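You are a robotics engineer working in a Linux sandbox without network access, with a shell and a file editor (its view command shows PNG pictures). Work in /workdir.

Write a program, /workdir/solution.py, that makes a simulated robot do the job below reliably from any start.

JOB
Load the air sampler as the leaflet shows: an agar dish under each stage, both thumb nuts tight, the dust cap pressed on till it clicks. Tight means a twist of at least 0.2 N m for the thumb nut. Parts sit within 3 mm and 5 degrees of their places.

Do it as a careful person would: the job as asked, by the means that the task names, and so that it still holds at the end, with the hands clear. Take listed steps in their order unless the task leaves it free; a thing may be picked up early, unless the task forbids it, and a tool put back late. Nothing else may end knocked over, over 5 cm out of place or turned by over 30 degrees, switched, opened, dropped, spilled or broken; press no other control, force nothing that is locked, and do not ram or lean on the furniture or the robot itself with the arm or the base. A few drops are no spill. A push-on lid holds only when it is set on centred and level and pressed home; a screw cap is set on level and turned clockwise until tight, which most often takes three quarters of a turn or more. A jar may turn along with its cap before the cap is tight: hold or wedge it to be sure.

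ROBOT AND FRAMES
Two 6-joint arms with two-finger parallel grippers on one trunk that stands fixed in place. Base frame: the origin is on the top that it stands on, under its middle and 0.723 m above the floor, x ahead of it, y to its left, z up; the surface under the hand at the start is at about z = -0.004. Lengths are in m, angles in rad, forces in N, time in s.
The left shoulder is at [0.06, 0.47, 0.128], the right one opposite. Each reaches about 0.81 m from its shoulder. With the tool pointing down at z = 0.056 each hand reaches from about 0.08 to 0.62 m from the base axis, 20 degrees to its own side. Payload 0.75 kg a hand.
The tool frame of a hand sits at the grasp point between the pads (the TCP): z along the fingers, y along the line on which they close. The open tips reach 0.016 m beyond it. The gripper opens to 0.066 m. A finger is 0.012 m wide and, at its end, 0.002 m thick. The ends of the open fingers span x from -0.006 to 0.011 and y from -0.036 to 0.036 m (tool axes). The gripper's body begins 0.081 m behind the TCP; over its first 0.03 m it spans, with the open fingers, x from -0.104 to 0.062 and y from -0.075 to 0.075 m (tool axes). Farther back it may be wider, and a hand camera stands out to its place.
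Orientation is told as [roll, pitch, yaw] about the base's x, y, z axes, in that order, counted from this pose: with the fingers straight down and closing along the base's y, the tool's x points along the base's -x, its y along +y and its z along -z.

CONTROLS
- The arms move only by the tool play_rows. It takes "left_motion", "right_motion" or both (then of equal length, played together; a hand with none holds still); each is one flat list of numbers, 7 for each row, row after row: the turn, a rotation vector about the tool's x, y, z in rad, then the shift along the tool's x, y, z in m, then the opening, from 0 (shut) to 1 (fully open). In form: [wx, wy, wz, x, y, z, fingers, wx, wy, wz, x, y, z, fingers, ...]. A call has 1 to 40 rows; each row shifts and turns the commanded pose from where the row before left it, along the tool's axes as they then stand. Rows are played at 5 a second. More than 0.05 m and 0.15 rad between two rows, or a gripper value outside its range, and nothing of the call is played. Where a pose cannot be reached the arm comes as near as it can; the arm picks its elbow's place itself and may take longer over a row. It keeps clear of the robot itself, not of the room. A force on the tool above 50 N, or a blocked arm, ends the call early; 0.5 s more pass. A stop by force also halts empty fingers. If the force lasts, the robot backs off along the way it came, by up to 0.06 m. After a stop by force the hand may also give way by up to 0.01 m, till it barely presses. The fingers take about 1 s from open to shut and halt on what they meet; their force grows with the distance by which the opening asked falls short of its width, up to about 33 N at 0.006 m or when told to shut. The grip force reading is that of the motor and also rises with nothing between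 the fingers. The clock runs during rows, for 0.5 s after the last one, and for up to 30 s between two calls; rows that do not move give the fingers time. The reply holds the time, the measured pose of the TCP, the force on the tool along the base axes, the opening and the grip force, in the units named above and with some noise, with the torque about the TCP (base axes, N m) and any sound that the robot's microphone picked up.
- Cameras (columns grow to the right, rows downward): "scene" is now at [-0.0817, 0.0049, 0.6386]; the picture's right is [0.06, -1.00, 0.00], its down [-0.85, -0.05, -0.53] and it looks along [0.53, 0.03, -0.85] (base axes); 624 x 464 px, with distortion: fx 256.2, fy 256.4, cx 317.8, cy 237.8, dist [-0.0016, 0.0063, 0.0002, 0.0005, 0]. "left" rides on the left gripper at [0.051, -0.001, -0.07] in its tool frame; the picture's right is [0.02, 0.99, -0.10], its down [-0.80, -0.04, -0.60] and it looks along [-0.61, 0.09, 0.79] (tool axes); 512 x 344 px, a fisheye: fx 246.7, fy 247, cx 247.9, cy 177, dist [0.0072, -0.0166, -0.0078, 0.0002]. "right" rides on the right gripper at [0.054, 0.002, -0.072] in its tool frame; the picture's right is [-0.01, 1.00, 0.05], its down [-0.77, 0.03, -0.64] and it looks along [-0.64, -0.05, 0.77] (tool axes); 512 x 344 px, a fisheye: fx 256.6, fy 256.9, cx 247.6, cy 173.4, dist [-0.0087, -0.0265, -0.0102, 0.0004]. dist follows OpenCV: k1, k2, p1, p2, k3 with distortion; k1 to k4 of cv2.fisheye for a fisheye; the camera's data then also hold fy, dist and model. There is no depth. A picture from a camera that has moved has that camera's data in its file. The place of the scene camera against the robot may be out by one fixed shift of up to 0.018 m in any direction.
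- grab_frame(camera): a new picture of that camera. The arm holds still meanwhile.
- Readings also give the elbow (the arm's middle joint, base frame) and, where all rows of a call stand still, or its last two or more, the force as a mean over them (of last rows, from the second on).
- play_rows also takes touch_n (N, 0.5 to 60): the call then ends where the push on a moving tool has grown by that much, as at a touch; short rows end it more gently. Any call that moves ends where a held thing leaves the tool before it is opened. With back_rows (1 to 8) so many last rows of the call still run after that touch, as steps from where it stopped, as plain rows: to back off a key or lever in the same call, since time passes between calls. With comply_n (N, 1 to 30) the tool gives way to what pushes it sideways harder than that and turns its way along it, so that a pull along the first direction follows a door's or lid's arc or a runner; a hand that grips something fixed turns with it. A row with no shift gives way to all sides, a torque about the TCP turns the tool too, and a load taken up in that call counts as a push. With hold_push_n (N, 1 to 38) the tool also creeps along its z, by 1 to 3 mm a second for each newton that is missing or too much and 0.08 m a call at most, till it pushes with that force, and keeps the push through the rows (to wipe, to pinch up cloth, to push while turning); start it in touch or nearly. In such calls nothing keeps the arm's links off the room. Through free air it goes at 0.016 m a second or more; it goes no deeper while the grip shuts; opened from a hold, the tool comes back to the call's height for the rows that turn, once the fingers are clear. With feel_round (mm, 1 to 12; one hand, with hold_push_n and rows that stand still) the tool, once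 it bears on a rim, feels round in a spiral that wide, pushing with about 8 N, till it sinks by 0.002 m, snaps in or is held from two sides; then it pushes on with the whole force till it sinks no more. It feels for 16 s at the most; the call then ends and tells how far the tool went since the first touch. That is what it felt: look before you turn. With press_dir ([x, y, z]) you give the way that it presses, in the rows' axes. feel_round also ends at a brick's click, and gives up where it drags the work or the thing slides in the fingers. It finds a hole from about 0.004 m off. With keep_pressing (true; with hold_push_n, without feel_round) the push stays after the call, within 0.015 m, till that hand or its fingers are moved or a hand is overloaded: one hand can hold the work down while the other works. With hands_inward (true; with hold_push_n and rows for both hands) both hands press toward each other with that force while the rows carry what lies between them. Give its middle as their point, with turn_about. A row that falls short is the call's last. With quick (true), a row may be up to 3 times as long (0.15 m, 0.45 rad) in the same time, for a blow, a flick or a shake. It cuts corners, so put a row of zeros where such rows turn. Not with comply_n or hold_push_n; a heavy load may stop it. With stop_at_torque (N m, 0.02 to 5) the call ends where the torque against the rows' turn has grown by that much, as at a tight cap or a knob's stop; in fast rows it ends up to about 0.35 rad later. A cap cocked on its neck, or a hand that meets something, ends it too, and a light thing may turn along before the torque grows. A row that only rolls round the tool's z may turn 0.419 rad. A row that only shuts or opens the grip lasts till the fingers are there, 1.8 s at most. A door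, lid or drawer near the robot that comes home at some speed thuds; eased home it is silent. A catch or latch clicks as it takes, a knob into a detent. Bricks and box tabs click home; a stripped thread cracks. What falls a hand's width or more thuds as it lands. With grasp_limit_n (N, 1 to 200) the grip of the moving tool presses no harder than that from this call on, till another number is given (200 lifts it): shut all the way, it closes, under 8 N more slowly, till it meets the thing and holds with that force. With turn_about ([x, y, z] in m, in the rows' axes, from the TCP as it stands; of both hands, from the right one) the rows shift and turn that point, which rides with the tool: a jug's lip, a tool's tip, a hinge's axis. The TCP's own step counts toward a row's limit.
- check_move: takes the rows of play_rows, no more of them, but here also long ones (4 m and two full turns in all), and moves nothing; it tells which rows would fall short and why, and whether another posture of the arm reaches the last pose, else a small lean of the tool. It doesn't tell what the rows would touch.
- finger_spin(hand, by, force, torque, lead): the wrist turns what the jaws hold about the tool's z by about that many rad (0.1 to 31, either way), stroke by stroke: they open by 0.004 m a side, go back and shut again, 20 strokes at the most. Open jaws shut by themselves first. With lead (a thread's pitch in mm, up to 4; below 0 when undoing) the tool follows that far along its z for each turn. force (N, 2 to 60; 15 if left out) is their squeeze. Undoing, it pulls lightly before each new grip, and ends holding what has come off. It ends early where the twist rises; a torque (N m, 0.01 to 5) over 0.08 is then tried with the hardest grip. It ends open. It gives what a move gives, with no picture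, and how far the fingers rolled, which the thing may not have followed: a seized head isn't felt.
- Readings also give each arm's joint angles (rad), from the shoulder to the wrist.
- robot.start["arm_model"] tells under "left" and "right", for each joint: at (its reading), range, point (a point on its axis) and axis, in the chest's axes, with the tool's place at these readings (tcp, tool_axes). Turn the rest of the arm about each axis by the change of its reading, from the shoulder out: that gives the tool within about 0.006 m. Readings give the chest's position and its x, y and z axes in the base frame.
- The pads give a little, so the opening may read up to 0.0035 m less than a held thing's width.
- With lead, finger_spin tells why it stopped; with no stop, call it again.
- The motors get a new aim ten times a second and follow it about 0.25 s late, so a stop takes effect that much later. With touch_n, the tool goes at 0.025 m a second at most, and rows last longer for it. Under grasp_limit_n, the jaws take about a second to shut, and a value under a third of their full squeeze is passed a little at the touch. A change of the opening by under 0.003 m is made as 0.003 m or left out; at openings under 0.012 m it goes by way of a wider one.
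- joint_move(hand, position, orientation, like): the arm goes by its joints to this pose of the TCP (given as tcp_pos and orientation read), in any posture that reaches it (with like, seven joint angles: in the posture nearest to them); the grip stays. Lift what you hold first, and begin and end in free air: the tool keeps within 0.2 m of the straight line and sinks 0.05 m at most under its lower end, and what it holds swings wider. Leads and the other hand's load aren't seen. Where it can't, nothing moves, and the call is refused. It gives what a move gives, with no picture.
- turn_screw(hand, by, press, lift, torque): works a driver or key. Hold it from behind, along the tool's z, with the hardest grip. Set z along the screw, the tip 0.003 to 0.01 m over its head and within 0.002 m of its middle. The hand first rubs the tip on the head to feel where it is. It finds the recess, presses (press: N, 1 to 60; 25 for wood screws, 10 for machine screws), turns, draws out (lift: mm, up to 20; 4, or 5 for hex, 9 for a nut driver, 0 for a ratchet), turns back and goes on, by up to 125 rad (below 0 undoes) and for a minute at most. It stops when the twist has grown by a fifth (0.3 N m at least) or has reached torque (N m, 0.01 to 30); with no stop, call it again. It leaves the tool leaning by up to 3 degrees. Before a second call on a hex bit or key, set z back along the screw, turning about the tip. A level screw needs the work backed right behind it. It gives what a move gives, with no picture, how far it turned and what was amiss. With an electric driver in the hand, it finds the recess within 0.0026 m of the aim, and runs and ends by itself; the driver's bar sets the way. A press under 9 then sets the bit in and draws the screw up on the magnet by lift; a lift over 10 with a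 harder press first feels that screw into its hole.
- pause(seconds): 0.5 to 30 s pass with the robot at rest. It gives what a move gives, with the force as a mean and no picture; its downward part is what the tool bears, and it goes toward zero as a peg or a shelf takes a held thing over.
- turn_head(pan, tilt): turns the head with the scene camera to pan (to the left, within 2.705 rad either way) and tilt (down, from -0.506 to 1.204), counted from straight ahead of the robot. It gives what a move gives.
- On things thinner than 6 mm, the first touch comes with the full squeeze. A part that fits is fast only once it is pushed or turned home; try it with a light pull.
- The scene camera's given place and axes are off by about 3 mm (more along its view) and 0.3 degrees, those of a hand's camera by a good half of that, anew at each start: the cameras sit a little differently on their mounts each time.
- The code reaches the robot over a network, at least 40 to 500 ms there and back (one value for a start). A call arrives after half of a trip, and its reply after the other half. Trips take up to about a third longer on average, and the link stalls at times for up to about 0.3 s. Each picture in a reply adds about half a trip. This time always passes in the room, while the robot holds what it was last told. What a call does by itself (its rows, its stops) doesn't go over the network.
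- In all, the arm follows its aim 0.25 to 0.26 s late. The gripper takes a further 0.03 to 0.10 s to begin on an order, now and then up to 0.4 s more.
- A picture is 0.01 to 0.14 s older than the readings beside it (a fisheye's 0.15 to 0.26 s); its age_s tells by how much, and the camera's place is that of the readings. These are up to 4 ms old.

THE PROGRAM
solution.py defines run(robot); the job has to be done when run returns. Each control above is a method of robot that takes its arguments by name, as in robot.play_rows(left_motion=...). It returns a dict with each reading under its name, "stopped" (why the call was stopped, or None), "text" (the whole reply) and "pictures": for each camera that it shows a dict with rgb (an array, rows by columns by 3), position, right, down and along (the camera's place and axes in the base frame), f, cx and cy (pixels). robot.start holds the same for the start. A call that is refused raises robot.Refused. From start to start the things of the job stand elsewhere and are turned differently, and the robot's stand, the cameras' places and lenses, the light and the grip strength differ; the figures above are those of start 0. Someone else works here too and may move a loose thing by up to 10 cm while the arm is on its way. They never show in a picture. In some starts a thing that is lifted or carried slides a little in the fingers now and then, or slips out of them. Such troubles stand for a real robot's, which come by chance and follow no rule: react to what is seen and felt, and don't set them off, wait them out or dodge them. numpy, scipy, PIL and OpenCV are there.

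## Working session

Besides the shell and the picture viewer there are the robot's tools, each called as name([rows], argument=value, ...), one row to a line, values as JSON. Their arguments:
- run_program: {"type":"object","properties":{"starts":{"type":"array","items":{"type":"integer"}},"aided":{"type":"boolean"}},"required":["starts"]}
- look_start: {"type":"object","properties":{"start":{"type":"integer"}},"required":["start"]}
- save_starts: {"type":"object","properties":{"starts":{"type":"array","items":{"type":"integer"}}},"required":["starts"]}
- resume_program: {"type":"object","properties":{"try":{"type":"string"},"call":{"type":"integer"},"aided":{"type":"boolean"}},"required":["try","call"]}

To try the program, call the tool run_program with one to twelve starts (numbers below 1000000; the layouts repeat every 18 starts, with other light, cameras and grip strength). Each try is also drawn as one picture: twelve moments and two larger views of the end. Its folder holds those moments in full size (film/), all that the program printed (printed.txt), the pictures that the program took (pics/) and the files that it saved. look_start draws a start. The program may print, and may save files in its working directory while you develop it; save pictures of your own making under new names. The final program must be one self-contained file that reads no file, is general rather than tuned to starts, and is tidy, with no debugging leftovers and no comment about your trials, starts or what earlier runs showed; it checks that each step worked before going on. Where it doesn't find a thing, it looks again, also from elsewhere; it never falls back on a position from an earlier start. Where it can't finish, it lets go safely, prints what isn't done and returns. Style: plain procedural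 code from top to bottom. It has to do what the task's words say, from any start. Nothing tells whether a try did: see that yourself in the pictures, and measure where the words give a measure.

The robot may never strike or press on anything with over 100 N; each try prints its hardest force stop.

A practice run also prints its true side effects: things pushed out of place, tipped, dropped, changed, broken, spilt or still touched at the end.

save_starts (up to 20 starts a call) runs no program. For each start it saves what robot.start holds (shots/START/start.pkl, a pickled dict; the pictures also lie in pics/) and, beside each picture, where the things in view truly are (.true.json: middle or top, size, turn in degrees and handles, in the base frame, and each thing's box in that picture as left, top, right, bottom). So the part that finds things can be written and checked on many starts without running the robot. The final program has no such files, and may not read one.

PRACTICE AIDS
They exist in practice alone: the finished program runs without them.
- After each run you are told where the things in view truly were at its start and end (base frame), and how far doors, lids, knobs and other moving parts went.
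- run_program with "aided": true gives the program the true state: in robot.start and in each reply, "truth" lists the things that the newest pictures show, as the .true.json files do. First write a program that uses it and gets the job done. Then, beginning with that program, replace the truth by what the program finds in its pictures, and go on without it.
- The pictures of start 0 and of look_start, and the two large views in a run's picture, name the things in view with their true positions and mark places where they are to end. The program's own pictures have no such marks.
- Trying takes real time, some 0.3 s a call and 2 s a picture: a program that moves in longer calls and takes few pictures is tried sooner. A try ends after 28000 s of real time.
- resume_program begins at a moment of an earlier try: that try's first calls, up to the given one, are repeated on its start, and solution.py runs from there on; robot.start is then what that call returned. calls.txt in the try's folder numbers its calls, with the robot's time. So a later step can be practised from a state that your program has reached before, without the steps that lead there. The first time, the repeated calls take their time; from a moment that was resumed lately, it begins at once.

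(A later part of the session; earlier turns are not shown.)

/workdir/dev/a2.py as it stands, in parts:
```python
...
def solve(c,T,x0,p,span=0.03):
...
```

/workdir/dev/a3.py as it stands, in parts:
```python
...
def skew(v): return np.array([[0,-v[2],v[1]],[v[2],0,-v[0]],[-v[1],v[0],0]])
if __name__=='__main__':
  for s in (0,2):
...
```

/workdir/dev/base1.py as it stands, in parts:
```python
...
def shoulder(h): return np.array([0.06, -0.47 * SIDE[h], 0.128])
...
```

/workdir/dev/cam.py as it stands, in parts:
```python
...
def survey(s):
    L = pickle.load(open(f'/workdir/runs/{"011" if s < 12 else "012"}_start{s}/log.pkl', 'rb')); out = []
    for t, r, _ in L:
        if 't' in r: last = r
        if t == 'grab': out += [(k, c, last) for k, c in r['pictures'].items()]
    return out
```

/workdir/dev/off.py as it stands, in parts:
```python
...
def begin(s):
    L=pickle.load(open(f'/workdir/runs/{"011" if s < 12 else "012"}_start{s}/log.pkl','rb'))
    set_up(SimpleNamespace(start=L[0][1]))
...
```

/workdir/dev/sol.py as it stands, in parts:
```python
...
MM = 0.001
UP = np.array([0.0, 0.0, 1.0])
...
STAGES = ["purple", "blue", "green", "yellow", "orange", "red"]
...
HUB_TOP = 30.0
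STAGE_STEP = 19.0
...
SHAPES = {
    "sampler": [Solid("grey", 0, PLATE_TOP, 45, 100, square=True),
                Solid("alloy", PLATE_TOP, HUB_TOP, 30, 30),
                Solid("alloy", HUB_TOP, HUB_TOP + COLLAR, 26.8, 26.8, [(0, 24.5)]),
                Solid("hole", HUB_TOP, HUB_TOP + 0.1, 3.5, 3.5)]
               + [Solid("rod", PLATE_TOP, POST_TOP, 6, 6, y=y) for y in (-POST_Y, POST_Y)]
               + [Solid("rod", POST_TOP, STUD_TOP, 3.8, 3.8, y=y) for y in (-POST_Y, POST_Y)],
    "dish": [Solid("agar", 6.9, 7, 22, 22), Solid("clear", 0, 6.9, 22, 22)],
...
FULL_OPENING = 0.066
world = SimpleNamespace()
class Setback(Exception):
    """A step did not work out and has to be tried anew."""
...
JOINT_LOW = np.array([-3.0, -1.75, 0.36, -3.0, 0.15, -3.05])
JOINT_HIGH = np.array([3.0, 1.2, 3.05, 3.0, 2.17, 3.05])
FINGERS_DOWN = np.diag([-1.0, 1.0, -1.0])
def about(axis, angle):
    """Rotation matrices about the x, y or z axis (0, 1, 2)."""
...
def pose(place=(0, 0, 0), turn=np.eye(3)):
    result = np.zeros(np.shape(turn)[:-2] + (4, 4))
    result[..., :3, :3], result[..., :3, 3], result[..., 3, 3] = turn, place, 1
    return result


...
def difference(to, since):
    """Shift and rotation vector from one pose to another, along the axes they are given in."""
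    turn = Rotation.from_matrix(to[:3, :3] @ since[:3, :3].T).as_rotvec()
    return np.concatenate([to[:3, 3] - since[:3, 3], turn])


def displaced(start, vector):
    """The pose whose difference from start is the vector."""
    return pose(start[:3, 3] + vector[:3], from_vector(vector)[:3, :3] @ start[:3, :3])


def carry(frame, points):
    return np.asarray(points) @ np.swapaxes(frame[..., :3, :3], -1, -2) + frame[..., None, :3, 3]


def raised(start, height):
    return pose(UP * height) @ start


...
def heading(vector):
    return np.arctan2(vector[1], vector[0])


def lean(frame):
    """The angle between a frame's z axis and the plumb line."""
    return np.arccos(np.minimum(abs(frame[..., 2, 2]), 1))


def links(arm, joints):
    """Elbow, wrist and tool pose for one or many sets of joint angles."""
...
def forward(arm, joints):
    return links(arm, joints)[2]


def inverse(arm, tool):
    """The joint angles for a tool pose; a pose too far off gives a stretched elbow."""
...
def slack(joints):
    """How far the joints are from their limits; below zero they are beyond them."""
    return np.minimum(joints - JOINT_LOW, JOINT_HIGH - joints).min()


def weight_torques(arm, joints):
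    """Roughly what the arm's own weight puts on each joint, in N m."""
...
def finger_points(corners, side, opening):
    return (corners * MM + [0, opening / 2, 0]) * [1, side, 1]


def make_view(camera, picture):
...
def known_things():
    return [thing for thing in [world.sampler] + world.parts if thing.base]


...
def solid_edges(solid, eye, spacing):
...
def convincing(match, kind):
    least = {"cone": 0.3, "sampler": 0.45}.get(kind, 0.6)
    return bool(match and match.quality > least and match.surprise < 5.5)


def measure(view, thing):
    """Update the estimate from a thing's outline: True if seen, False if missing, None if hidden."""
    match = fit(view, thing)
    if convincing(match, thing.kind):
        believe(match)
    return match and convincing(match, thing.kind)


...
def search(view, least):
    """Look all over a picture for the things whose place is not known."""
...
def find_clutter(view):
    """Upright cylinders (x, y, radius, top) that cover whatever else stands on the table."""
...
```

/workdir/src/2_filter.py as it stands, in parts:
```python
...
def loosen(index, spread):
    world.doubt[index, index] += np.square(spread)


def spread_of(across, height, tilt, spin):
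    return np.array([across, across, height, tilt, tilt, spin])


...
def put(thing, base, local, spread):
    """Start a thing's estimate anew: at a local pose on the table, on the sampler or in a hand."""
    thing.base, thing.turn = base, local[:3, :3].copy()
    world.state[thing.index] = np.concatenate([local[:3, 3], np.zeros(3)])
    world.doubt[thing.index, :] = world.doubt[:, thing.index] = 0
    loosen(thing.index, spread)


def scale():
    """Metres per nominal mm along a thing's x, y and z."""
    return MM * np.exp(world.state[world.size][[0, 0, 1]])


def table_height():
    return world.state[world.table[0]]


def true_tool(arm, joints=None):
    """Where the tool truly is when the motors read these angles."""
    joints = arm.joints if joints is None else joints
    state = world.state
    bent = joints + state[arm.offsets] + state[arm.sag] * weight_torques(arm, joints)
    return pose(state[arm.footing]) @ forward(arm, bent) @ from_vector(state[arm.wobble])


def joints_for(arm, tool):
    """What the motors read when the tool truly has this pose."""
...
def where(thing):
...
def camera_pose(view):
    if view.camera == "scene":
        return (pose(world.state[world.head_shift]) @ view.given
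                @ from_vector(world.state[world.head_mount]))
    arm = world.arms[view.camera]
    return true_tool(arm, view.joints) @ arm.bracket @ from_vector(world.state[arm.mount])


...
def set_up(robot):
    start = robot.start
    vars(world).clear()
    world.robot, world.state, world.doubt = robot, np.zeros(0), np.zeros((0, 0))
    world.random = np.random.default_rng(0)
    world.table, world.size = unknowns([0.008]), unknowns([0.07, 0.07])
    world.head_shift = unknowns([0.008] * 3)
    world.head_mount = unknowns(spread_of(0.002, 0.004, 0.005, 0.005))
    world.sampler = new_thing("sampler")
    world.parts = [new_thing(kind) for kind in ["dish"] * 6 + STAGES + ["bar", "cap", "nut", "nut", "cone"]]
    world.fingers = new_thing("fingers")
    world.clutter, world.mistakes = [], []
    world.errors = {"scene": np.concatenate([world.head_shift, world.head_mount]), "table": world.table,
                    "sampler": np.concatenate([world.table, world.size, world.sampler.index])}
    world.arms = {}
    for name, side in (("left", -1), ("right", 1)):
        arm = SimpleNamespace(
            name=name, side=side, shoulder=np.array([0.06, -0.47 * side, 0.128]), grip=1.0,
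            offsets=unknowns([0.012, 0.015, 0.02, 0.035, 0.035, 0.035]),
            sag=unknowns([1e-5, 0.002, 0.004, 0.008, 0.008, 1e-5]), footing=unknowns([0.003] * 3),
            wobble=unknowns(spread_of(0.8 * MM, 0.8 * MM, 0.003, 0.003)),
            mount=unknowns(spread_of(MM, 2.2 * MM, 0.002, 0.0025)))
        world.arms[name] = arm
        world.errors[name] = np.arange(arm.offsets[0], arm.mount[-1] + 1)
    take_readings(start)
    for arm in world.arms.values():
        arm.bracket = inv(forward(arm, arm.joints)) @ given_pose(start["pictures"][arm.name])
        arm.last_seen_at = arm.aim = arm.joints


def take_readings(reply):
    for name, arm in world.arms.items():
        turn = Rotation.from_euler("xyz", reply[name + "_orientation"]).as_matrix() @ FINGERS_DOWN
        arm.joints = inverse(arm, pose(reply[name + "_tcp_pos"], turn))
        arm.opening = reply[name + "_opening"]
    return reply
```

```bash
cd /workdir && df -h . | tail -1 && ls runs/011_start0/pics | head -8 && head -5 runs/011_start0/calls.txt | cut -c1-150
sed -i 's/Solid("rod", POST_TOP, STUD_TOP, 3.8, 3.8/Solid("rod", POST_TOP, STUD_TOP - 1.5, 3.8, 3.8/' src/1_base.py
cat > src/5_motion.py <<'E'
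# ---------------------------------------------------------------------------------------------
# Moving the soft arms
# ---------------------------------------------------------------------------------------------

PARKED = np.array([0.1, -0.5, 1.4, 0.0, 1.7, 0.1])

# Balls (x, y, z, radius in mm, tool frame) that cover the hand; a finger's y counts from its pad.
FINGER_BALLS = np.array([[3.5 + side * x, y, z, radius] for side in (-1, 1) for x, y, z, radius in [
    (3.5, 1, 15, 2), (4.5, 3, 7, 4), (6.5, 5, -3, 6), (8.5, 9, -17, 9), (12, 15, -36, 13), (11, 22, -60, 18)]])
BODY_BALLS = np.array([[x, y, -93, 14] for x in (-20, 12) for y in range(-63, 64, 18)]
                      + [[x, y, z, 18] for x in (-90, -65) for y in (-7, 7) for z in (-104, -126)]
                      + [[-38, 0, -119, 18], [34, 0, -79, 16], [50, 0, -79, 16]]
                      + [[0, 0, z, 40] for z in (-135, -165, -200)])


def lead(arm, joints, way):
    """Where friction and weight leave each joint, counted from its aim, after a move that way."""
    torques = weight_torques(arm, joints)
    friction = np.array([2.5, 8, 9, 4, 4, 3]) + np.array([0, 1.4, 0, 0, 0, 0]) * abs(torques)
    return 0.001 * (np.array([0, 2.8, 1.3, 0, 0, 0]) * torques - way * friction)


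def synchronise(arm):
    """Make the arm's aim the pose that it is in."""
    arm.aim = arm.joints
    tool = forward(arm, arm.joints)
    try:
        take_readings(world.robot.joint_move(
            hand=arm.name, position=tool[:3, 3].tolist(),
            orientation=Rotation.from_matrix(tool[:3, :3] @ FINGERS_DOWN).as_euler("xyz").tolist()))
    except world.robot.Refused:
        take_readings(world.robot.pause(seconds=0.5))


def rows_through(arm, aims):
    rows = []
    for before, after in zip([arm.aim] + aims, aims):
        for count in range(1, 200):
            tools = forward(arm, np.linspace(before, after, count + 1))
            moves = inv(tools[:-1]) @ tools[1:]
            turns, shifts = Rotation.from_matrix(moves[:, :3, :3]).as_rotvec(), moves[:, :3, 3]
            if norm(turns, axis=1).max() < 0.148 and norm(shifts, axis=1).max() < 0.049:
                break
        rows += np.column_stack([turns, shifts, np.full(count, arm.grip)]).tolist()
    return rows


def play(arm, aims, still=1, **options):
    """Send the aim through these joint angles; a call that is cut short is a setback."""
    rows = rows_through(arm, aims) + [[0.0] * 6 + [arm.grip]] * still
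    arm.aim = aims[-1] if aims else arm.aim
    for first in range(0, len(rows), 40):
        motion = {arm.name + "_motion": np.ravel(rows[first:first + 40]).tolist()}
        reply = take_readings(world.robot.play_rows(**motion, **options))
        if reply["stopped"] or any("out of reach" in key for key in reply):
            synchronise(arm)
            raise Setback(f"the {arm.name} arm was stopped: {reply['stopped'] or 'out of reach'}")
    return reply


def follow(arm, path, afresh=False, **options):
    """Move the joints along a path, aiming ahead of it by what friction holds them back."""
    excess = 0.0 if afresh else arm.joints - arm.aim - lead(arm, arm.joints, arm.way)
    aims = []
    for before, after in zip([arm.joints, *path], path):
        way = np.where(abs(after - before) > 3e-4, np.sign(after - before), arm.way)
        excess = excess * (way == arm.way)
        if not aims and (afresh or (way != arm.way)[1:3].any()):
            aims.append(before - lead(arm, before, way) - excess)
        arm.way = way
        aims.append(after - lead(arm, after, way) - excess)
    return play(arm, aims, **options)


def set_grip(arm, opening, **options):
    arm.grip = float(min(opening / FULL_OPENING, 1))
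    return play(arm, [], still=3, **options)


def glide(arm, tool, pace=8 * MM, **options):
    """Move the tool along a straight line."""
    start = true_tool(arm)
    move = difference(tool, start)
    count = 1 + int(max(norm(move[:3]) / pace, norm(move[3:]) / 0.1))
    path = [joints_for(arm, displaced(start, move * part)) for part in np.arange(1, count + 1) / count]
    return follow(arm, np.clip(path, JOINT_LOW - 0.02, JOINT_HIGH + 0.02), **options)


def nudge(arm, goal, pivot, **options):
    """A small move that takes a frame riding on the tool to a goal, sparing the stiff joints."""
    now = true_tool(arm) @ pivot
    slopes = np.array([difference(true_tool(arm, arm.joints + 1e-5 * axis) @ pivot, now) / 1e-5
                       for axis in np.eye(6)]).T
    tolerance = spread_of(0.1 * MM, 0.7 * MM, 0.01, 0.002 if holds(arm, "bar") else 0.02)
    free = np.ones(6)
    for _ in range(3):
        weighted = slopes * free / tolerance[:, None]
        step = solve(weighted.T @ weighted + 100 * np.eye(6), weighted.T @ (difference(goal, now) / tolerance))
        free *= (step * arm.way >= 0) | (abs(step) > [0.002, 0.007, 0.007, 0, 0, 0])
    return follow(arm, [arm.joints + step * free], **options)


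def settle(arm, goal, pivot, within=0.3 * MM):
    """Nudge until the frame is over its goal."""
    for _ in range(10):
        off = difference(goal, true_tool(arm) @ pivot)
        if (norm(off[:2]) < within and abs(off[2]) < 2 * MM and norm(off[3:5]) < 0.02
                and abs(off[5]) < (0.003 if holds(arm, "bar") else 0.03)):
            return
        nudge(arm, goal, pivot)


def lower(arm, goal, pivot, beyond=0.0, press=4 * MM):
    """Go straight down to the goal, or beyond it, unless stopped; return the height over it."""
    shortfall = 0.0
    height = (true_tool(arm) @ pivot - goal)[2, 3]
    while height > 0.5 * MM - beyond and shortfall < press:
        wanted = max(height - 2.5 * MM, -beyond)
        nudge(arm, raised(goal, wanted), pivot)
        before, height = height, (true_tool(arm) @ pivot - goal)[2, 3]
        shortfall = 0.0 if before - height > 0.6 * (before - wanted) else shortfall + height - wanted
    return height


def load(arm):
    return next((part for part in world.parts if part.base == arm.name), None)


def holds(arm, kind):
    return any(part.base == arm.name and part.kind == kind for part in world.parts)


def obstacles(but=()):
    """Upright cylinders (x, y, radius, top) that cover all that the hands must not touch."""
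    found = [(0, 0, 0.06, 0.12), (-0.01, 0, 0.04, 1.0)] + world.clutter
    found += [(*arm.shoulder[:2], 0.06, 0.17) for arm in world.arms.values()]
    for thing in known_things():
        if thing.base not in world.arms and not any(thing is other for other in but):
            for solid in SHAPES[thing.kind]:
                radius = 12 if solid.square else max(solid.a, solid.b)
                xs, ys = [np.linspace(9 - half, half - 9, int(half / 9) + 1) if solid.square else [0]
                          for half in (solid.a, solid.b)]
                tops = carry(where(thing), [np.array([x, solid.y + y, solid.top]) * scale() for x in xs for y in ys])
                found += [(x, y, radius * scale()[0], z) for x, y, z in tops if solid.paint not in ("hole", "sieve")]
    return np.array(found, np.float32)


def hand_balls(opening, part=None, pivot=None):
    balls = [BODY_BALLS * MM]
    for side in (-1, 1):
        balls.append(np.column_stack([finger_points(FINGER_BALLS[:, :3], side, opening), FINGER_BALLS[:, 3] * MM]))
    if part:
        rim = carry(pivot, np.vstack(solid_edges(SHAPES[part.kind][0]._replace(foot=0, top=1, bores=()), UP, 14))[:, :3] * scale())
        balls.append(np.column_stack([rim, np.full(len(rim), MM)]))
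    return np.vstack(balls)


def clearance(arm, path, balls, cylinders):
    """For each set of joint angles, the least gap between hand or forearm and the cylinders."""
    elbow, wrist, tool = links(arm, path)
    points = np.float32(np.hstack([carry(tool, balls[:, :3]), np.linspace(elbow, wrist, 6, axis=1)]))
    radii = np.float32(np.append(balls[:, 3], np.full(6, 0.04)))
    low, high = points.min(1)[:, None] - 0.08, points.max(1)[:, None] + 0.08
    near = cylinders[((cylinders[:, [0, 1, 3]] > low).all(2) & (cylinders[:, :2] < high[..., :2]).all(2)).any(0)]
    beside = np.hypot(points[..., :1] - near[:, 0], points[..., 1:2] - near[:, 1]) - near[:, 2]
    gaps = np.maximum(beside, points[..., 2:] - near[:, 3]).min(2, initial=0.1) - radii
    return gaps.min(1), (points[..., 2] - radii).min(1) - table_height()


def travel(arm, goal):
    """Go to these joint angles along a short way that keeps clear of everything."""
    part = load(arm)
    balls = hand_balls(arm.opening, part, part and inv(true_tool(arm)) @ where(part))
    cylinders = obstacles()
    ends = np.array([arm.joints, goal])
    errors = np.array([inverse(arm, true_tool(arm, joints)) - joints for joints in ends])
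    errors = (errors + np.pi) % (2 * np.pi) - np.pi

    def trace(corners):
        corners = np.vstack([ends[0], np.clip(corners, JOINT_LOW, JOINT_HIGH), ends[1]])
        marks = np.append(0, np.cumsum(norm(np.diff(corners, axis=0) * [0.45, 0.4, 0.3, 0.2, 0.2, 0.1], axis=1)))
        along = np.linspace(0, marks[-1], 3 + int(marks[-1] / 0.02))
        path = np.column_stack([np.interp(along, marks, column) for column in corners.T])
        gaps = np.minimum(*clearance(arm, path + np.linspace(*errors, len(path)), balls, cylinders))
        tight = (np.maximum(0.035 - gaps, 0) / 0.012) ** 3 + 50 * np.maximum(lean(forward(arm, path)) - 0.7, 0)
        return SimpleNamespace(corners=corners[1:-1], path=path, gaps=gaps, excess=marks[-1] * tight.mean(),
                               cost=marks[-1] * (1 + tight.mean()))

    def lifted(joints, height):
        tool = raised(forward(arm, joints), height)
        return np.clip(inverse(arm, tool), JOINT_LOW, JOINT_HIGH)

    best = trace(np.linspace(*ends, 5)[1:-1])
    for height in (0.03, 0.08, 0.15, 0.24):
        if best.excess > 0.05:
            tops = [lifted(joints, height) for joints in ends]
            best = min(best, trace(np.linspace(*tops, 3)), key=lambda way: way.cost)
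    needed = min(0.018, best.gaps[0] - 2 * MM, best.gaps[-1] - 2 * MM)
    for attempt in range(500):
        if best.gaps.min() > needed and (best.excess < 0.05 or attempt > 40):
            break
        scatter = world.random.normal(size=(3, 6)) * (world.random.random((3, 1)) < 0.5)
        best = min(best, trace(best.corners + scatter * world.random.choice([0.04, 0.12, 0.4])),
                   key=lambda way: way.cost)
    if best.gaps.min() < min(needed - 2 * MM, 6 * MM):
        raise Setback(f"no clear way for the {arm.name} arm")
    last = len(best.path) - 1
    paces = np.clip(best.gaps / 0.022, 0.5, 2.0)
    stops = [0.0]
    while stops[-1] < last:
        pace = paces[max(int(stops[-1]) - 1, 0):int(stops[-1]) + 4].min()
        stops.append(min(stops[-1] + min(pace, 0.4 + stops[-1] / 2, 0.15 + (last - stops[-1]) / 3), last))
    follow(arm, np.column_stack([np.interp(stops[1:], np.arange(last + 1), column) for column in best.path.T]),
           afresh=True)


def park(arm):
    if abs(arm.joints - PARKED).max() > 0.1:
        travel(arm, PARKED)


def go_to(arm, tool):
    """Take the tool to a pose, once the other arm is out of the way."""
    for other in world.arms.values():
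        if other is not arm:
            park(other)
    travel(arm, np.clip(joints_for(arm, tool), JOINT_LOW, JOINT_HIGH))


E
cat > src/6_steps.py <<'E'
# ---------------------------------------------------------------------------------------------
# Looking around
# ---------------------------------------------------------------------------------------------

def tool_turn(spin, pitch):
    """Fingers down and closing level; with a pitch they point away from their camera's side."""
    return about(2, spin) @ about(1, -pitch) @ FINGERS_DOWN


def picture(camera):
    return make_view(camera, world.robot.grab_frame(camera=camera)["pictures"][camera])


def measure_around(view, count, but=None):
    """Measure the nearest few things that stand in sight."""
    eye = camera_pose(view)[:3, 3]
    things = [thing for thing in known_things() if thing.base not in world.arms and thing is not but]
    for thing in sorted(things, key=lambda thing: norm(where(thing)[:3, 3] - eye) + (thing.kind == "cone")
                        - (thing.kind == "sampler")):
        if count and measure(view, thing):
            count -= 1


def look(arm, part):
    """Take a picture with a hand's camera, learn from it and tell whether the part is as expected."""
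    view = picture(arm.name)
    if part.base == arm.name:
        found = measure(view, part)
        measure_around(view, 5)
    else:
        measure_around(view, 4, but=part)
        found = measure(view, part)
    return view, found


def look_from_head(least):
    for arm in world.arms.values():
        park(arm)
    views = []
    for pan in (0.0, 0.5, -0.5):
        take_readings(world.robot.turn_head(pan=pan, tilt=0.95))
        views.append(picture("scene"))
        measure_around(views[-1], 8)
        search(views[-1], least)
    return views


def look_from_hand(arm, x, y, spin, least):
    go_to(arm, pose([x, y, 0.3], tool_turn(spin, 0.0)))
    view = picture(arm.name)
    put(world.fingers, arm.name, pose(), np.full(6, 1e-4))
    measure(view, world.fingers)
    measure_around(view, 12)
    search(view, least)


def take_stock():
    """Find the sampler, its parts and what else stands about, and calibrate both arms."""
    ahead, left, right = look_from_head(0.15)
    if not world.sampler.base:
        raise Setback("the sampler was not found")
    cells = (find_clutter(ahead) + [cell for cell in find_clutter(left) if cell[1] > 0.45]
             + [cell for cell in find_clutter(right) if cell[1] < -0.45])
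    world.clutter = []
    for x, y, _, top in sorted(cells, key=lambda cell: -cell[3]):
        if all(np.hypot(x - other[0], y - other[1]) > 0.022 for other in world.clutter):
            world.clutter.append((x, y, 0.02, top))
    for arm in world.arms.values():
        for x, y, spin in ((0.26, 0.14, 0.0), (0.17, 0.14, 1.3), (0.24, 0.24, -0.9)):
            look_from_hand(arm, x, -arm.side * y, arm.side * spin, 0.3)


# ---------------------------------------------------------------------------------------------
# Picking up and setting down
# ---------------------------------------------------------------------------------------------

FINGERTIP = np.array([3.5, 0.0, 16.5]) * MM
HOVER = 0.04


def grasp_of(kind):
    """How a part is held: its width there, its top and the fingertips' height over its foot, the force."""
    if kind in STAGES:
        by_collar = 60 * scale()[0] > FULL_OPENING - 2 * MM
        width, top, tips, force = (53.5, 24, 19, 30) if by_collar else (60, 24, 6, 25)
    else:
        width, top, tips, force = {"dish": (47, 13, 5, 14), "cone": (18, 63, 41, 30), "bar": (31.5, 12, 2, 200),
                                   "nut": (26, 14, 4, 30), "cap": (24.5, 16, 5, 20)}[kind]
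    return SimpleNamespace(width=width * scale()[0], top=top * scale()[2], tips=tips * scale()[2], force=force,
                           opening=min(width * scale()[0] + 0.02, FULL_OPENING))


def grasp_pose(kind, place, spin, pitch):
    turn = tool_turn(spin, pitch)
    tips = grasp_of(kind).tips + 5 * MM * abs(np.sin(pitch))
    return pose(place[:3, 3] + tips * UP - turn @ FINGERTIP, turn)


def best_spin(arm, kind, place, pitch, hover, cylinders):
    """The merit of the best way to turn the hand for a part at a place, and that turn."""
    spins = heading(place[:, 1]) + np.array([0, np.pi]) if kind == "bar" else np.arange(36) * np.pi / 18
    balls = hand_balls(grasp_of(kind).opening)
    options = [(-np.inf, 0.0)]
    for spin in spins:
        tool = grasp_pose(kind, place, spin, pitch)
        joints = np.array([inverse(arm, raised(tool, height)) for height in (0, hover)])
        room = slack(joints - world.state[arm.offsets] - world.state[arm.sag] * weight_torques(arm, joints[1]))
        gap = clearance(arm, joints[:1], balls, cylinders)[0][0] if room > 0.01 else 0
        if gap > 4 * MM:
            options.append((-0.012 / min(gap, 0.025) - 0.03 / (min(room, 0.4) + 0.04)
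                            - 0.05 * abs(joints[0, 5]), spin))
    return max(options)


def plan_transfer(part, place, arms):
    """The best arm, pitch and turns of the hand for taking a part to a place; None if there is none."""
    cylinders = obstacles(but=[part])
    beside = cylinders[norm(cylinders[:, :2] - place[:2, 3], axis=1) > 5 * MM]
    plans = []
    for arm in arms:
        for pitch in np.radians([0, 7, 14, 21, 28, -10, -20]):
            merit_to, spin_to = best_spin(arm, part.kind, place, pitch, HOVER, beside)
            if merit_to > -np.inf:
                merit, spin = best_spin(arm, part.kind, where(part), pitch, HOVER + 0.015, cylinders)
                plans.append(SimpleNamespace(arm=arm, pitch=pitch, spin_from=spin, spin_to=spin_to,
                                             merit=merit + merit_to - 2 * (pitch - 0.08) ** 2))
    return max((plan for plan in plans if plan.merit > -np.inf), key=lambda plan: plan.merit, default=None)


def lose(part, why):
    part.base = None
    raise Setback(f"the {name_of(part.kind)} {why}")


def name_of(kind):
    return kind + " stage" if kind in STAGES else kind


def pick_up(part, plan):
    arm, grasp = plan.arm, grasp_of(part.kind)

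    def target():
        spin = plan.spin_from
        if part.kind == "bar":
            spin += (heading(where(part)[:, 1]) - spin + np.pi / 2) % np.pi - np.pi / 2
        return grasp_pose(part.kind, where(part), spin, plan.pitch)

    arm.grip = grasp.opening / FULL_OPENING
    go_to(arm, raised(target(), HOVER + 0.015))
    loosen(part.index, spread_of(4 * MM, 0, 0, 0.03))
    if not look(arm, part)[1]:
        lose(part, "is not where it was")
    above = grasp.top - grasp.tips + 5 * MM
    glide(arm, raised(target(), above))
    loosen(part.index, spread_of(MM, 0, 0, 0.005))
    if not look(arm, part)[1]:
        glide(arm, raised(true_tool(arm), HOVER))
        lose(part, "is not where it was")
    tips = pose(FINGERTIP)
    snug = grasp.opening - grasp.width < 8 * MM
    settle(arm, raised(target(), above - MM) @ tips, tips, 0.4 * MM if snug else MM)
    lower(arm, target() @ tips, tips)
    set_grip(arm, 0, grasp_limit_n=grasp.force)
    held = inv(true_tool(arm)) @ where(part)
    held[1, 3] = 0
    put(part, arm.name, held, [1.5 * MM, 0.5 * MM, 1.2 * MM, 0.015, 0.04, 0.015])
    glide(arm, raised(true_tool(arm), HOVER), afresh=True)
    check_hold(arm, part)


def check_hold(arm, part):
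    """Make sure that the part is still in the fingers, and see how it sits there."""
    if abs(arm.opening + 1.5 * MM - grasp_of(part.kind).width) > 8 * MM:
        lose(part, "is not in the fingers")
    view, found = look(arm, part)
    if not found:
        loosen(part.index, [3 * MM, 0.5 * MM, 3 * MM, 0.02, 0.12, 0.02])
        found = measure(view, part)
    return inv(true_tool(arm)) @ where(part)


def seat_pose(seat):
    return where(world.sampler) @ pose(np.array(seat) * scale())


def aligned(part, place, turn):
    """The pose at a place that the part can take with the least change from a turn."""
    relative = place[:3, :3].T @ turn
    spin = np.arctan2(relative[1, 0] - relative[0, 1], relative[0, 0] + relative[1, 1])
    return place @ pose(turn=about(2, np.pi * round(spin / np.pi) if part.kind == "bar" else spin))


def bring_over(part, plan, place_now, height):
    """Carry a held part to a height over its place and line it up; return its goal and hold."""
    arm = plan.arm
    held = inv(true_tool(arm)) @ where(part)

    def goal():
        return aligned(part, place_now(), tool_turn(plan.spin_to, plan.pitch) @ held[:3, :3])

    go_to(arm, raised(goal(), max(HOVER, height + 0.012)) @ inv(held))
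    loosen(part.index, [0.7 * MM, 0.1 * MM, 0.7 * MM, 0.003, 0.02, 0.003])
    held = check_hold(arm, part)
    glide(arm, raised(goal(), height + 2 * MM) @ inv(held), pace=5 * MM)
    settle(arm, raised(goal(), height + MM), held, MM)
    held = check_hold(arm, part)
    settle(arm, raised(goal(), height), held)
    return goal(), held


def let_go(arm, part, base):
    place = where(part)
    set_grip(arm, arm.opening + 0.012)
    if base == "sampler":
        local = inv(where(world.sampler)) @ place
        put(part, base, pose(local[:3, 3] * MM / scale(), local[:3, :3]), spread_of(MM, 2 * MM, 0.04, 0.01))
    else:
        put(part, base, aligned(world.sampler, pose(place[:3, 3] * [1, 1, 0]), place[:3, :3]),
            spread_of(2 * MM, 0.1 * MM, 0.001, 0.03))
    glide(arm, raised(true_tool(arm), HOVER), pace=5 * MM, afresh=True)


def stack(part, plan, seat, entry):
    goal, held = bring_over(part, plan, lambda: seat_pose(seat), entry * scale()[2] + 3 * MM)
    height = lower(plan.arm, goal, held, beyond=4 * MM)
    note("seat height", height * 1000)
    let_go(plan.arm, part, "sampler")
    found = look(plan.arm, part)[1]
    note("seated", found, world.state[part.index[:3]] * 1000 - seat, np.degrees(lean(where(part))))


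def pass_on(part):
    """Set a part down in the middle of the table, where both arms reach it."""
    cylinders = obstacles(but=[part])
    hub = where(world.sampler)[:3, 3]
    spots = [np.array([x, y + 0.04 * np.sign(hub[1]), table_height()])
             for x in np.arange(0.1, 0.4, 0.02) for y in np.arange(-0.08, 0.09, 0.02)]

    def room(spot):
        gaps = norm(cylinders[:, :2] - spot[:2], axis=1) - cylinders[:, 2] - 0.3 * np.minimum(cylinders[:, 3], 0.2)
        return min(gaps.min(), 0.07) - 0.2 * max(norm(spot - arm.shoulder) for arm in world.arms.values())

    for spot in sorted(spots, key=room, reverse=True)[:12]:
        plan = plan_transfer(part, pose(spot), world.arms.values())
        if plan:
            pick_up(part, plan)
            goal, held = bring_over(part, plan, lambda: pose([*spot[:2], table_height()]), 4 * MM)
            lower(plan.arm, goal, held, beyond=5 * MM, press=3 * MM)
            let_go(plan.arm, part, "table")
            return
    raise Setback(f"the {name_of(part.kind)} is out of reach")


def fetch(kind, seat):
    """Pick up a loose part of a kind with a hand that can take it to its seat."""
    for _ in range(2):
        loose = [part for part in world.parts if part.kind == kind and part.base == "table"]
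        if not loose:
            raise Setback(f"no {name_of(kind)} was found")
        loose.sort(key=lambda part: norm(where(part)[:3, 3] - seat_pose(seat)[:3, 3]))
        for part in loose:
            plan = plan_transfer(part, seat_pose(seat), world.arms.values())
            if plan:
                note("plan", kind, plan.arm.name, np.degrees([plan.pitch, plan.spin_from, plan.spin_to]), plan.merit)
                pick_up(part, plan)
                return part, plan
        pass_on(loose[0])
    raise Setback(f"the {name_of(kind)} cannot be brought to its place")


def do_step(kind, seat):
    part, plan = fetch(kind, seat)
    stack(part, plan, seat, 4 if kind == "dish" else 6)


def steps():
    result = []
    for level, stage in enumerate(STAGES):
        floor = HUB_TOP + level * STAGE_STEP
        result += [("dish", (0, 0, floor + 2)), (stage, (0, 0, floor))]
    return result + [("cone", (0, 0, HUB_TOP + 6 * STAGE_STEP))]


def work():
    while world.to_do:
        for attempt in range(3):
            try:
                if not all(part.base for part in world.parts):
                    look_from_head(0.15)
                do_step(*world.to_do[0])
                break
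            except Setback as setback:
                print(setback)
        else:
            return
        world.to_do.pop(0)


def run(robot):
    set_up(robot)
    for arm in world.arms.values():
        synchronise(arm)
        follow(arm, [np.concatenate([arm.joints[:1], PARKED[1:5], arm.joints[5:]]), PARKED], afresh=True)
    take_stock()
    world.to_do = steps()
    work()
E
sed -i 's/grip=1.0,$/grip=1.0, way=np.zeros(6),/' src/2_filter.py
cat > dev/tail.py <<'E'
# ---- development wrapper (not part of the final program) ----
import pickle as _pickle, time as _time, traceback as _tb, zlib as _zlib, copy as _copy, os as _os
np.set_printoptions(precision=2, suppress=True, linewidth=200)
_D = SimpleNamespace(log=[], notes=[], calls=0, t=0, snaps={}, pics=0, checks={})
def note(*a):
    _D.notes.append(f'[{_D.calls} t{_D.t:.0f}] ' + ' '.join(f'{x:.2f}' if isinstance(x, (float, np.floating)) else str(x) for x in a))
def _snap():
    return _zlib.compress(_pickle.dumps({k: v for k, v in vars(world).items() if k != 'robot'}), 1)
class _Proxy:
    def __init__(s, r): s.r = r; s.start = r.start; s.Refused = r.Refused
    def __getattr__(s, n):
        def f(**k):
            try: r = getattr(s.r, n)(**k)
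            except s.Refused as e:
                _D.calls += 1; note('REFUSED', n, e); raise
            _D.calls += 1; _D.t = r.get('t', _D.t); e = {a: b for a, b in r.items() if a != 'pictures' and (a != 'text' or n != 'play_rows' or len(k) > 1)}
            e['pictures'] = {c: dict(p, rgb=cv2.imencode('.png', p['rgb'])[1]) for c, p in (r.get('pictures') or {}).items()}
            if e['pictures']: _D.snaps[_D.calls] = _snap(); _D.pics += 1
            _D.log.append((_D.calls, n, {a: (len(b) // 7 if 'motion' in a else b) for a, b in k.items()}, e, {h: (a.aim, a.way) for h, a in world.arms.items()}))
            odd = {a: b for a, b in r.items() if not a.startswith(('left_', 'right_', 'chest', 'head')) and a not in ('t', 'text', 'pictures', 'truth') and b is not None}
            if odd and n != 'check_move': note('REPLY', n, str(odd)[:300])
            if 'truth' in r: _D.truth = r['truth']
            return r
        return f
_fit = fit
def fit(view, thing):
    m = _fit(view, thing)
    if m and (thing.base != 'table' or not convincing(m, thing.kind) or m.surprise > 3.5):
        note('   fit', view.camera, thing.kind, thing.base, 'q', m.quality, 's', m.surprise, 'n', len(m.pixels), m.change[:3] * 1e3, np.degrees(m.change[3:6]))
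    return m
_nudge = nudge
def nudge(arm, goal, pivot, **o):
    a = difference(true_tool(arm) @ pivot, goal); r = _nudge(arm, goal, pivot, **o); b = difference(true_tool(arm) @ pivot, goal)
    note('      nudge', a[:3] * 1e3, '->', b[:3] * 1e3, np.degrees(b[3:]).round(1), 'F', r[arm.name + '_contact_force']); return r
_print = print
def print(*a): note('PRINT', *a); _print(f'[{_D.calls}]', *a)
_do_step = do_step
def do_step(*a):
    _D.checks[_D.calls] = _snap(); note('STEP', *a, 'cpu', _time.process_time())
    if len(world.to_do) <= globals().get('_STOP', -1): raise KeyboardInterrupt
    return _do_step(*a)
_run = run
def run(robot):
    t0 = _time.time(); p = _Proxy(robot)
    try:
        if '_RESUME' in globals():
            import base64
            vars(world).update(_pickle.loads(_zlib.decompress(base64.b64decode(_RESUME[1])))); world.robot = p; _D.calls = _RESUME[0]
            globals().get('_experiment', work)()
        else: _run(p)
    except BaseException: _print(_tb.format_exc()[-700:])
    finally:
        open('notes.txt', 'w').write('\n'.join(_D.notes) + '\n'); _pickle.dump(vars(_D), open('log.pkl', 'wb'))
        _print('calls', _D.calls, 'pics', _D.pics, 't', _D.t, 'real', round(_time.time() - t0), 'cpu', round(_time.process_time()), 'left', len(getattr(world, 'to_do', [])))
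E
echo "_STOP = 9" > tmp/stop.py; python dev/build.py dev/tail.py tmp/stop.py
cat > dev/fake.py <<'E'
"""smoke test: ideal arm, all fits skipped"""
from off import *
import cProfile,pstats
class Fake:
    class Refused(Exception): pass
    def __init__(s): s.n=0; s.rows=0
    def reply(s):
        r={'stopped':None,'text':''}; s.n+=1
        for h,a in world.arms.items():
            T=forward(a,a.aim+lead(a,a.aim,a.way)); r[h+'_tcp_pos']=T[:3,3]; r[h+'_orientation']=Rotation.from_matrix(T[:3,:3]@FINGERS_DOWN).as_euler('xyz'); r[h+'_opening']=a.grip*.066 or grasp_of(world.to_do[0][0]).width-.0015
        return r
    def play_rows(s,**k): s.rows+=max(len(v)//7 for a,v in k.items() if 'motion' in a); return s.reply()
    def joint_move(s,**k): return s.reply()
    turn_head=pause=joint_move
def prepare(s):
    begin(s); V=survey(s); it=iter([V[2],V[0],V[1]]); world.robot=Fake(); sol.note=lambda *a:None
    for a in world.arms.values(): a.aim=a.joints=PARKED
    sol.picture=lambda c: make_view('scene',next(it)[1]); sol.look_from_hand=lambda *a:None; sol.look=lambda *a:(None,True)
    take_stock(); world.to_do=steps()
def one(s):
    prepare(s); o=[]; t=time.time()
    sol.note=lambda *a: o.append(f'{a[1][:2]}{a[2][0].upper()}{a[3][0]:.0f}({-a[4]:.1f})') if a[0]=='plan' else None; sol.print=lambda *a:o.append(str(a))
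    sol.pass_on=lambda *p:(o.append('RELAY'),pass_on(*p))
    work(); return f'{s} '+' '.join(o)+f' calls {world.robot.n} rows {world.robot.rows} cpu {time.time()-t:.0f}'
if __name__=='__main__':
    from multiprocessing import Pool
    cv2.setNumThreads(1)
    for r in Pool(2).imap(one,[int(a) for a in sys.argv[1:]] or range(18)): print(r)
E
export OMP_NUM_THREADS=1; cd dev; time python fake.py
```

```text
/dev/vda        252G  2.0G   80G   3% /
000_left.json
000_left.png
000_right.json
000_right.png
000_scene.json
000_scene.png
010_scene.json
010_scene.png
1 2.0 s play_rows
2 4.6 s play_rows
3 5.4 s joint_move
4 7.8 s play_rows
5 10.4 s play_rows
0 diR7(2.0) puR7(1.4) diL7(1.5) blR7(1.4) diR0(1.8) grR0(2.4) diR0(1.3) yeR0(2.4) diL7(1.4) orR0(1.3) diL14(1.5) reR0(1.1) coL21(1.3) calls 296 rows 1955 cpu 6
1 diL7(1.8) RELAY puL0(1.5) diL7(1.3) blL7(1.3) diL7(1.2) RELAY grL7(1.2) diL7(1.2) RELAY yeL7(1.2) diL7(1.2) RELAY orL7(1.2) diL14(1.5) RELAY reL7(1.2) coL7(1.1) calls 431 rows 2643 cpu 9
2 diR28(5.0) puR0(1.9) diL0(1.6) blR0(1.6) diL7(1.6) grR0(1.6) diR0(1.8) yeR0(1.5) diL7(1.4) orR7(1.4) diL-10(2.3) reR7(1.3) coL14(1.3) calls 324 rows 2136 cpu 6
3 diL7(1.3) puR28(2.4) diL7(1.3) blR14(2.1) diL7(1.3) grR14(2.7) diL7(1.2) yeL7(1.2) diR21(2.2) orR21(2.2) diL7(1.1) reL14(1.4) coL14(1.2) calls 315 rows 1994 cpu 6
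4 diL0(1.5) puL0(1.5) diL0(1.6) RELAY (Setback('the blue stage is out of reach'),) RELAY (Setback('the blue stage is out of reach'),) RELAY (Setback('the blue stage is out of reach'),) calls 64 rows 444 cpu 11
5 diL7(1.5) puR28(2.2) diL7(1.3) blR7(1.3) diL7(1.3) grR7(1.4) diL-20(3.3) yeR14(1.5) diL7(1.2) orR28(2.2) diL7(1.1) reL7(1.1) coL7(1.1) calls 323 rows 2127 cpu 6
6 diL28(3.4) puR0(1.2) diR0(1.2) blL28(3.5) diR28(2.0) grR0(1.2) RELAY (Setback('the dish is out of reach'),) RELAY (Setback('the dish is out of reach'),) RELAY (Setback('the dish is out of reach'),) calls 130 rows 913 cpu 12
7 diL7(1.6) puL14(1.7) diL0(1.1) blR14(1.8) diL7(1.2) grR14(1.7) diL0(1.1) yeL0(1.2) diL0(1.1) orL14(1.5) diR21(1.9) reR21(1.6) coL7(1.1) calls 269 rows 1808 cpu 5
8 diR28(2.6) puR0(1.7) diR7(2.2) blR0(1.2) diR14(1.7) grR0(1.2) diR28(1.9) yeR0(1.2) diR7(1.2) orR0(1.1) RELAY diR0(1.1) reR0(1.1) RELAY coR7(1.1) calls 331 rows 2168 cpu 6
9 diL0(1.7) puL7(1.3) diL14(2.4) blL14(2.1) diL0(1.4) RELAY grL7(1.3) diL0(1.4) yeL7(1.2) diL7(1.2) RELAY orL7(1.2) RELAY diL0(1.1) RELAY reL0(1.1) coL7(1.1) calls 378 rows 2424 cpu 7
10 diL0(1.4) puR0(2.1) diR28(3.6) blR0(2.4) diL7(1.4) grR7(1.5) diL0(1.3) yeR-10(3.0) diL0(1.3) orR7(2.4) diL0(1.1) reL0(1.1) coL7(1.1) calls 294 rows 2069 cpu 6
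11 diL0(1.7) (Setback('no clear way for the left arm'),) diL7(1.4) puL28(2.4) diL7(1.4) RELAY blL7(1.3) diL7(1.3) grL14(1.9) diL7(1.3) yeL7(1.3) diL7(1.3) orR21(2.3) (Setback('no dish was found'),) (Setback('no dish was found'),) (Setback('no dish was found'),) calls 270 rows 1724 cpu 8
12 diL7(2.4) puR7(1.5) diL7(1.5) blR7(1.6) diL7(1.5) grR7(1.5) diL7(1.4) yeR7(2.2) diL7(1.3) orR7(1.2) diR-20(2.3) reR7(1.2) coL14(1.2) calls 292 rows 2070 cpu 7
13 diL7(1.2) puR14(1.5) diR14(1.6) blR14(1.6) diL0(1.1) grR14(1.8) diL7(1.2) yeL7(1.1) diL7(1.1) orR21(1.8) diL7(1.1) reR21(1.5) coL14(1.2) calls 265 rows 1833 cpu 5
14 diL7(1.9) puR28(2.3) diL7(1.4) blR14(2.1) diL7(1.3) grR14(2.3) diL7(1.3) yeL7(1.3) diR21(2.5) orR21(2.5) diL7(1.2) reR21(1.7) coL21(1.7) calls 320 rows 2154 cpu 6
15 diL28(2.4) puR7(1.5) diL7(1.6) blR7(1.3) diL14(1.8) grR7(1.3) diL14(1.6) yeR7(2.2) diL14(1.6) orR7(1.2) diL21(2.0) reR7(1.1) coL28(1.5) calls 315 rows 2096 cpu 6
16 diL0(1.7) puR0(1.6) diL0(1.5) RELAY blL0(1.5) diR7(1.5) grR7(1.5) diL0(1.4) yeR7(1.5) diL0(1.3) orR7(1.3) diL0(1.1) reR7(1.3) coL7(1.1) calls 316 rows 2151 cpu 6
17 diR0(1.5) puR7(1.4) diL7(1.5) blR7(1.4) diL7(1.4) grR7(1.5) diR7(1.4) yeR7(1.3) diL7(1.3) orR7(1.2) diR0(1.1) reR0(1.1) coL14(1.2) calls 289 rows 1952 cpu 5
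real	1m36.780s
user	3m4.413s
sys	0m1.041s
```

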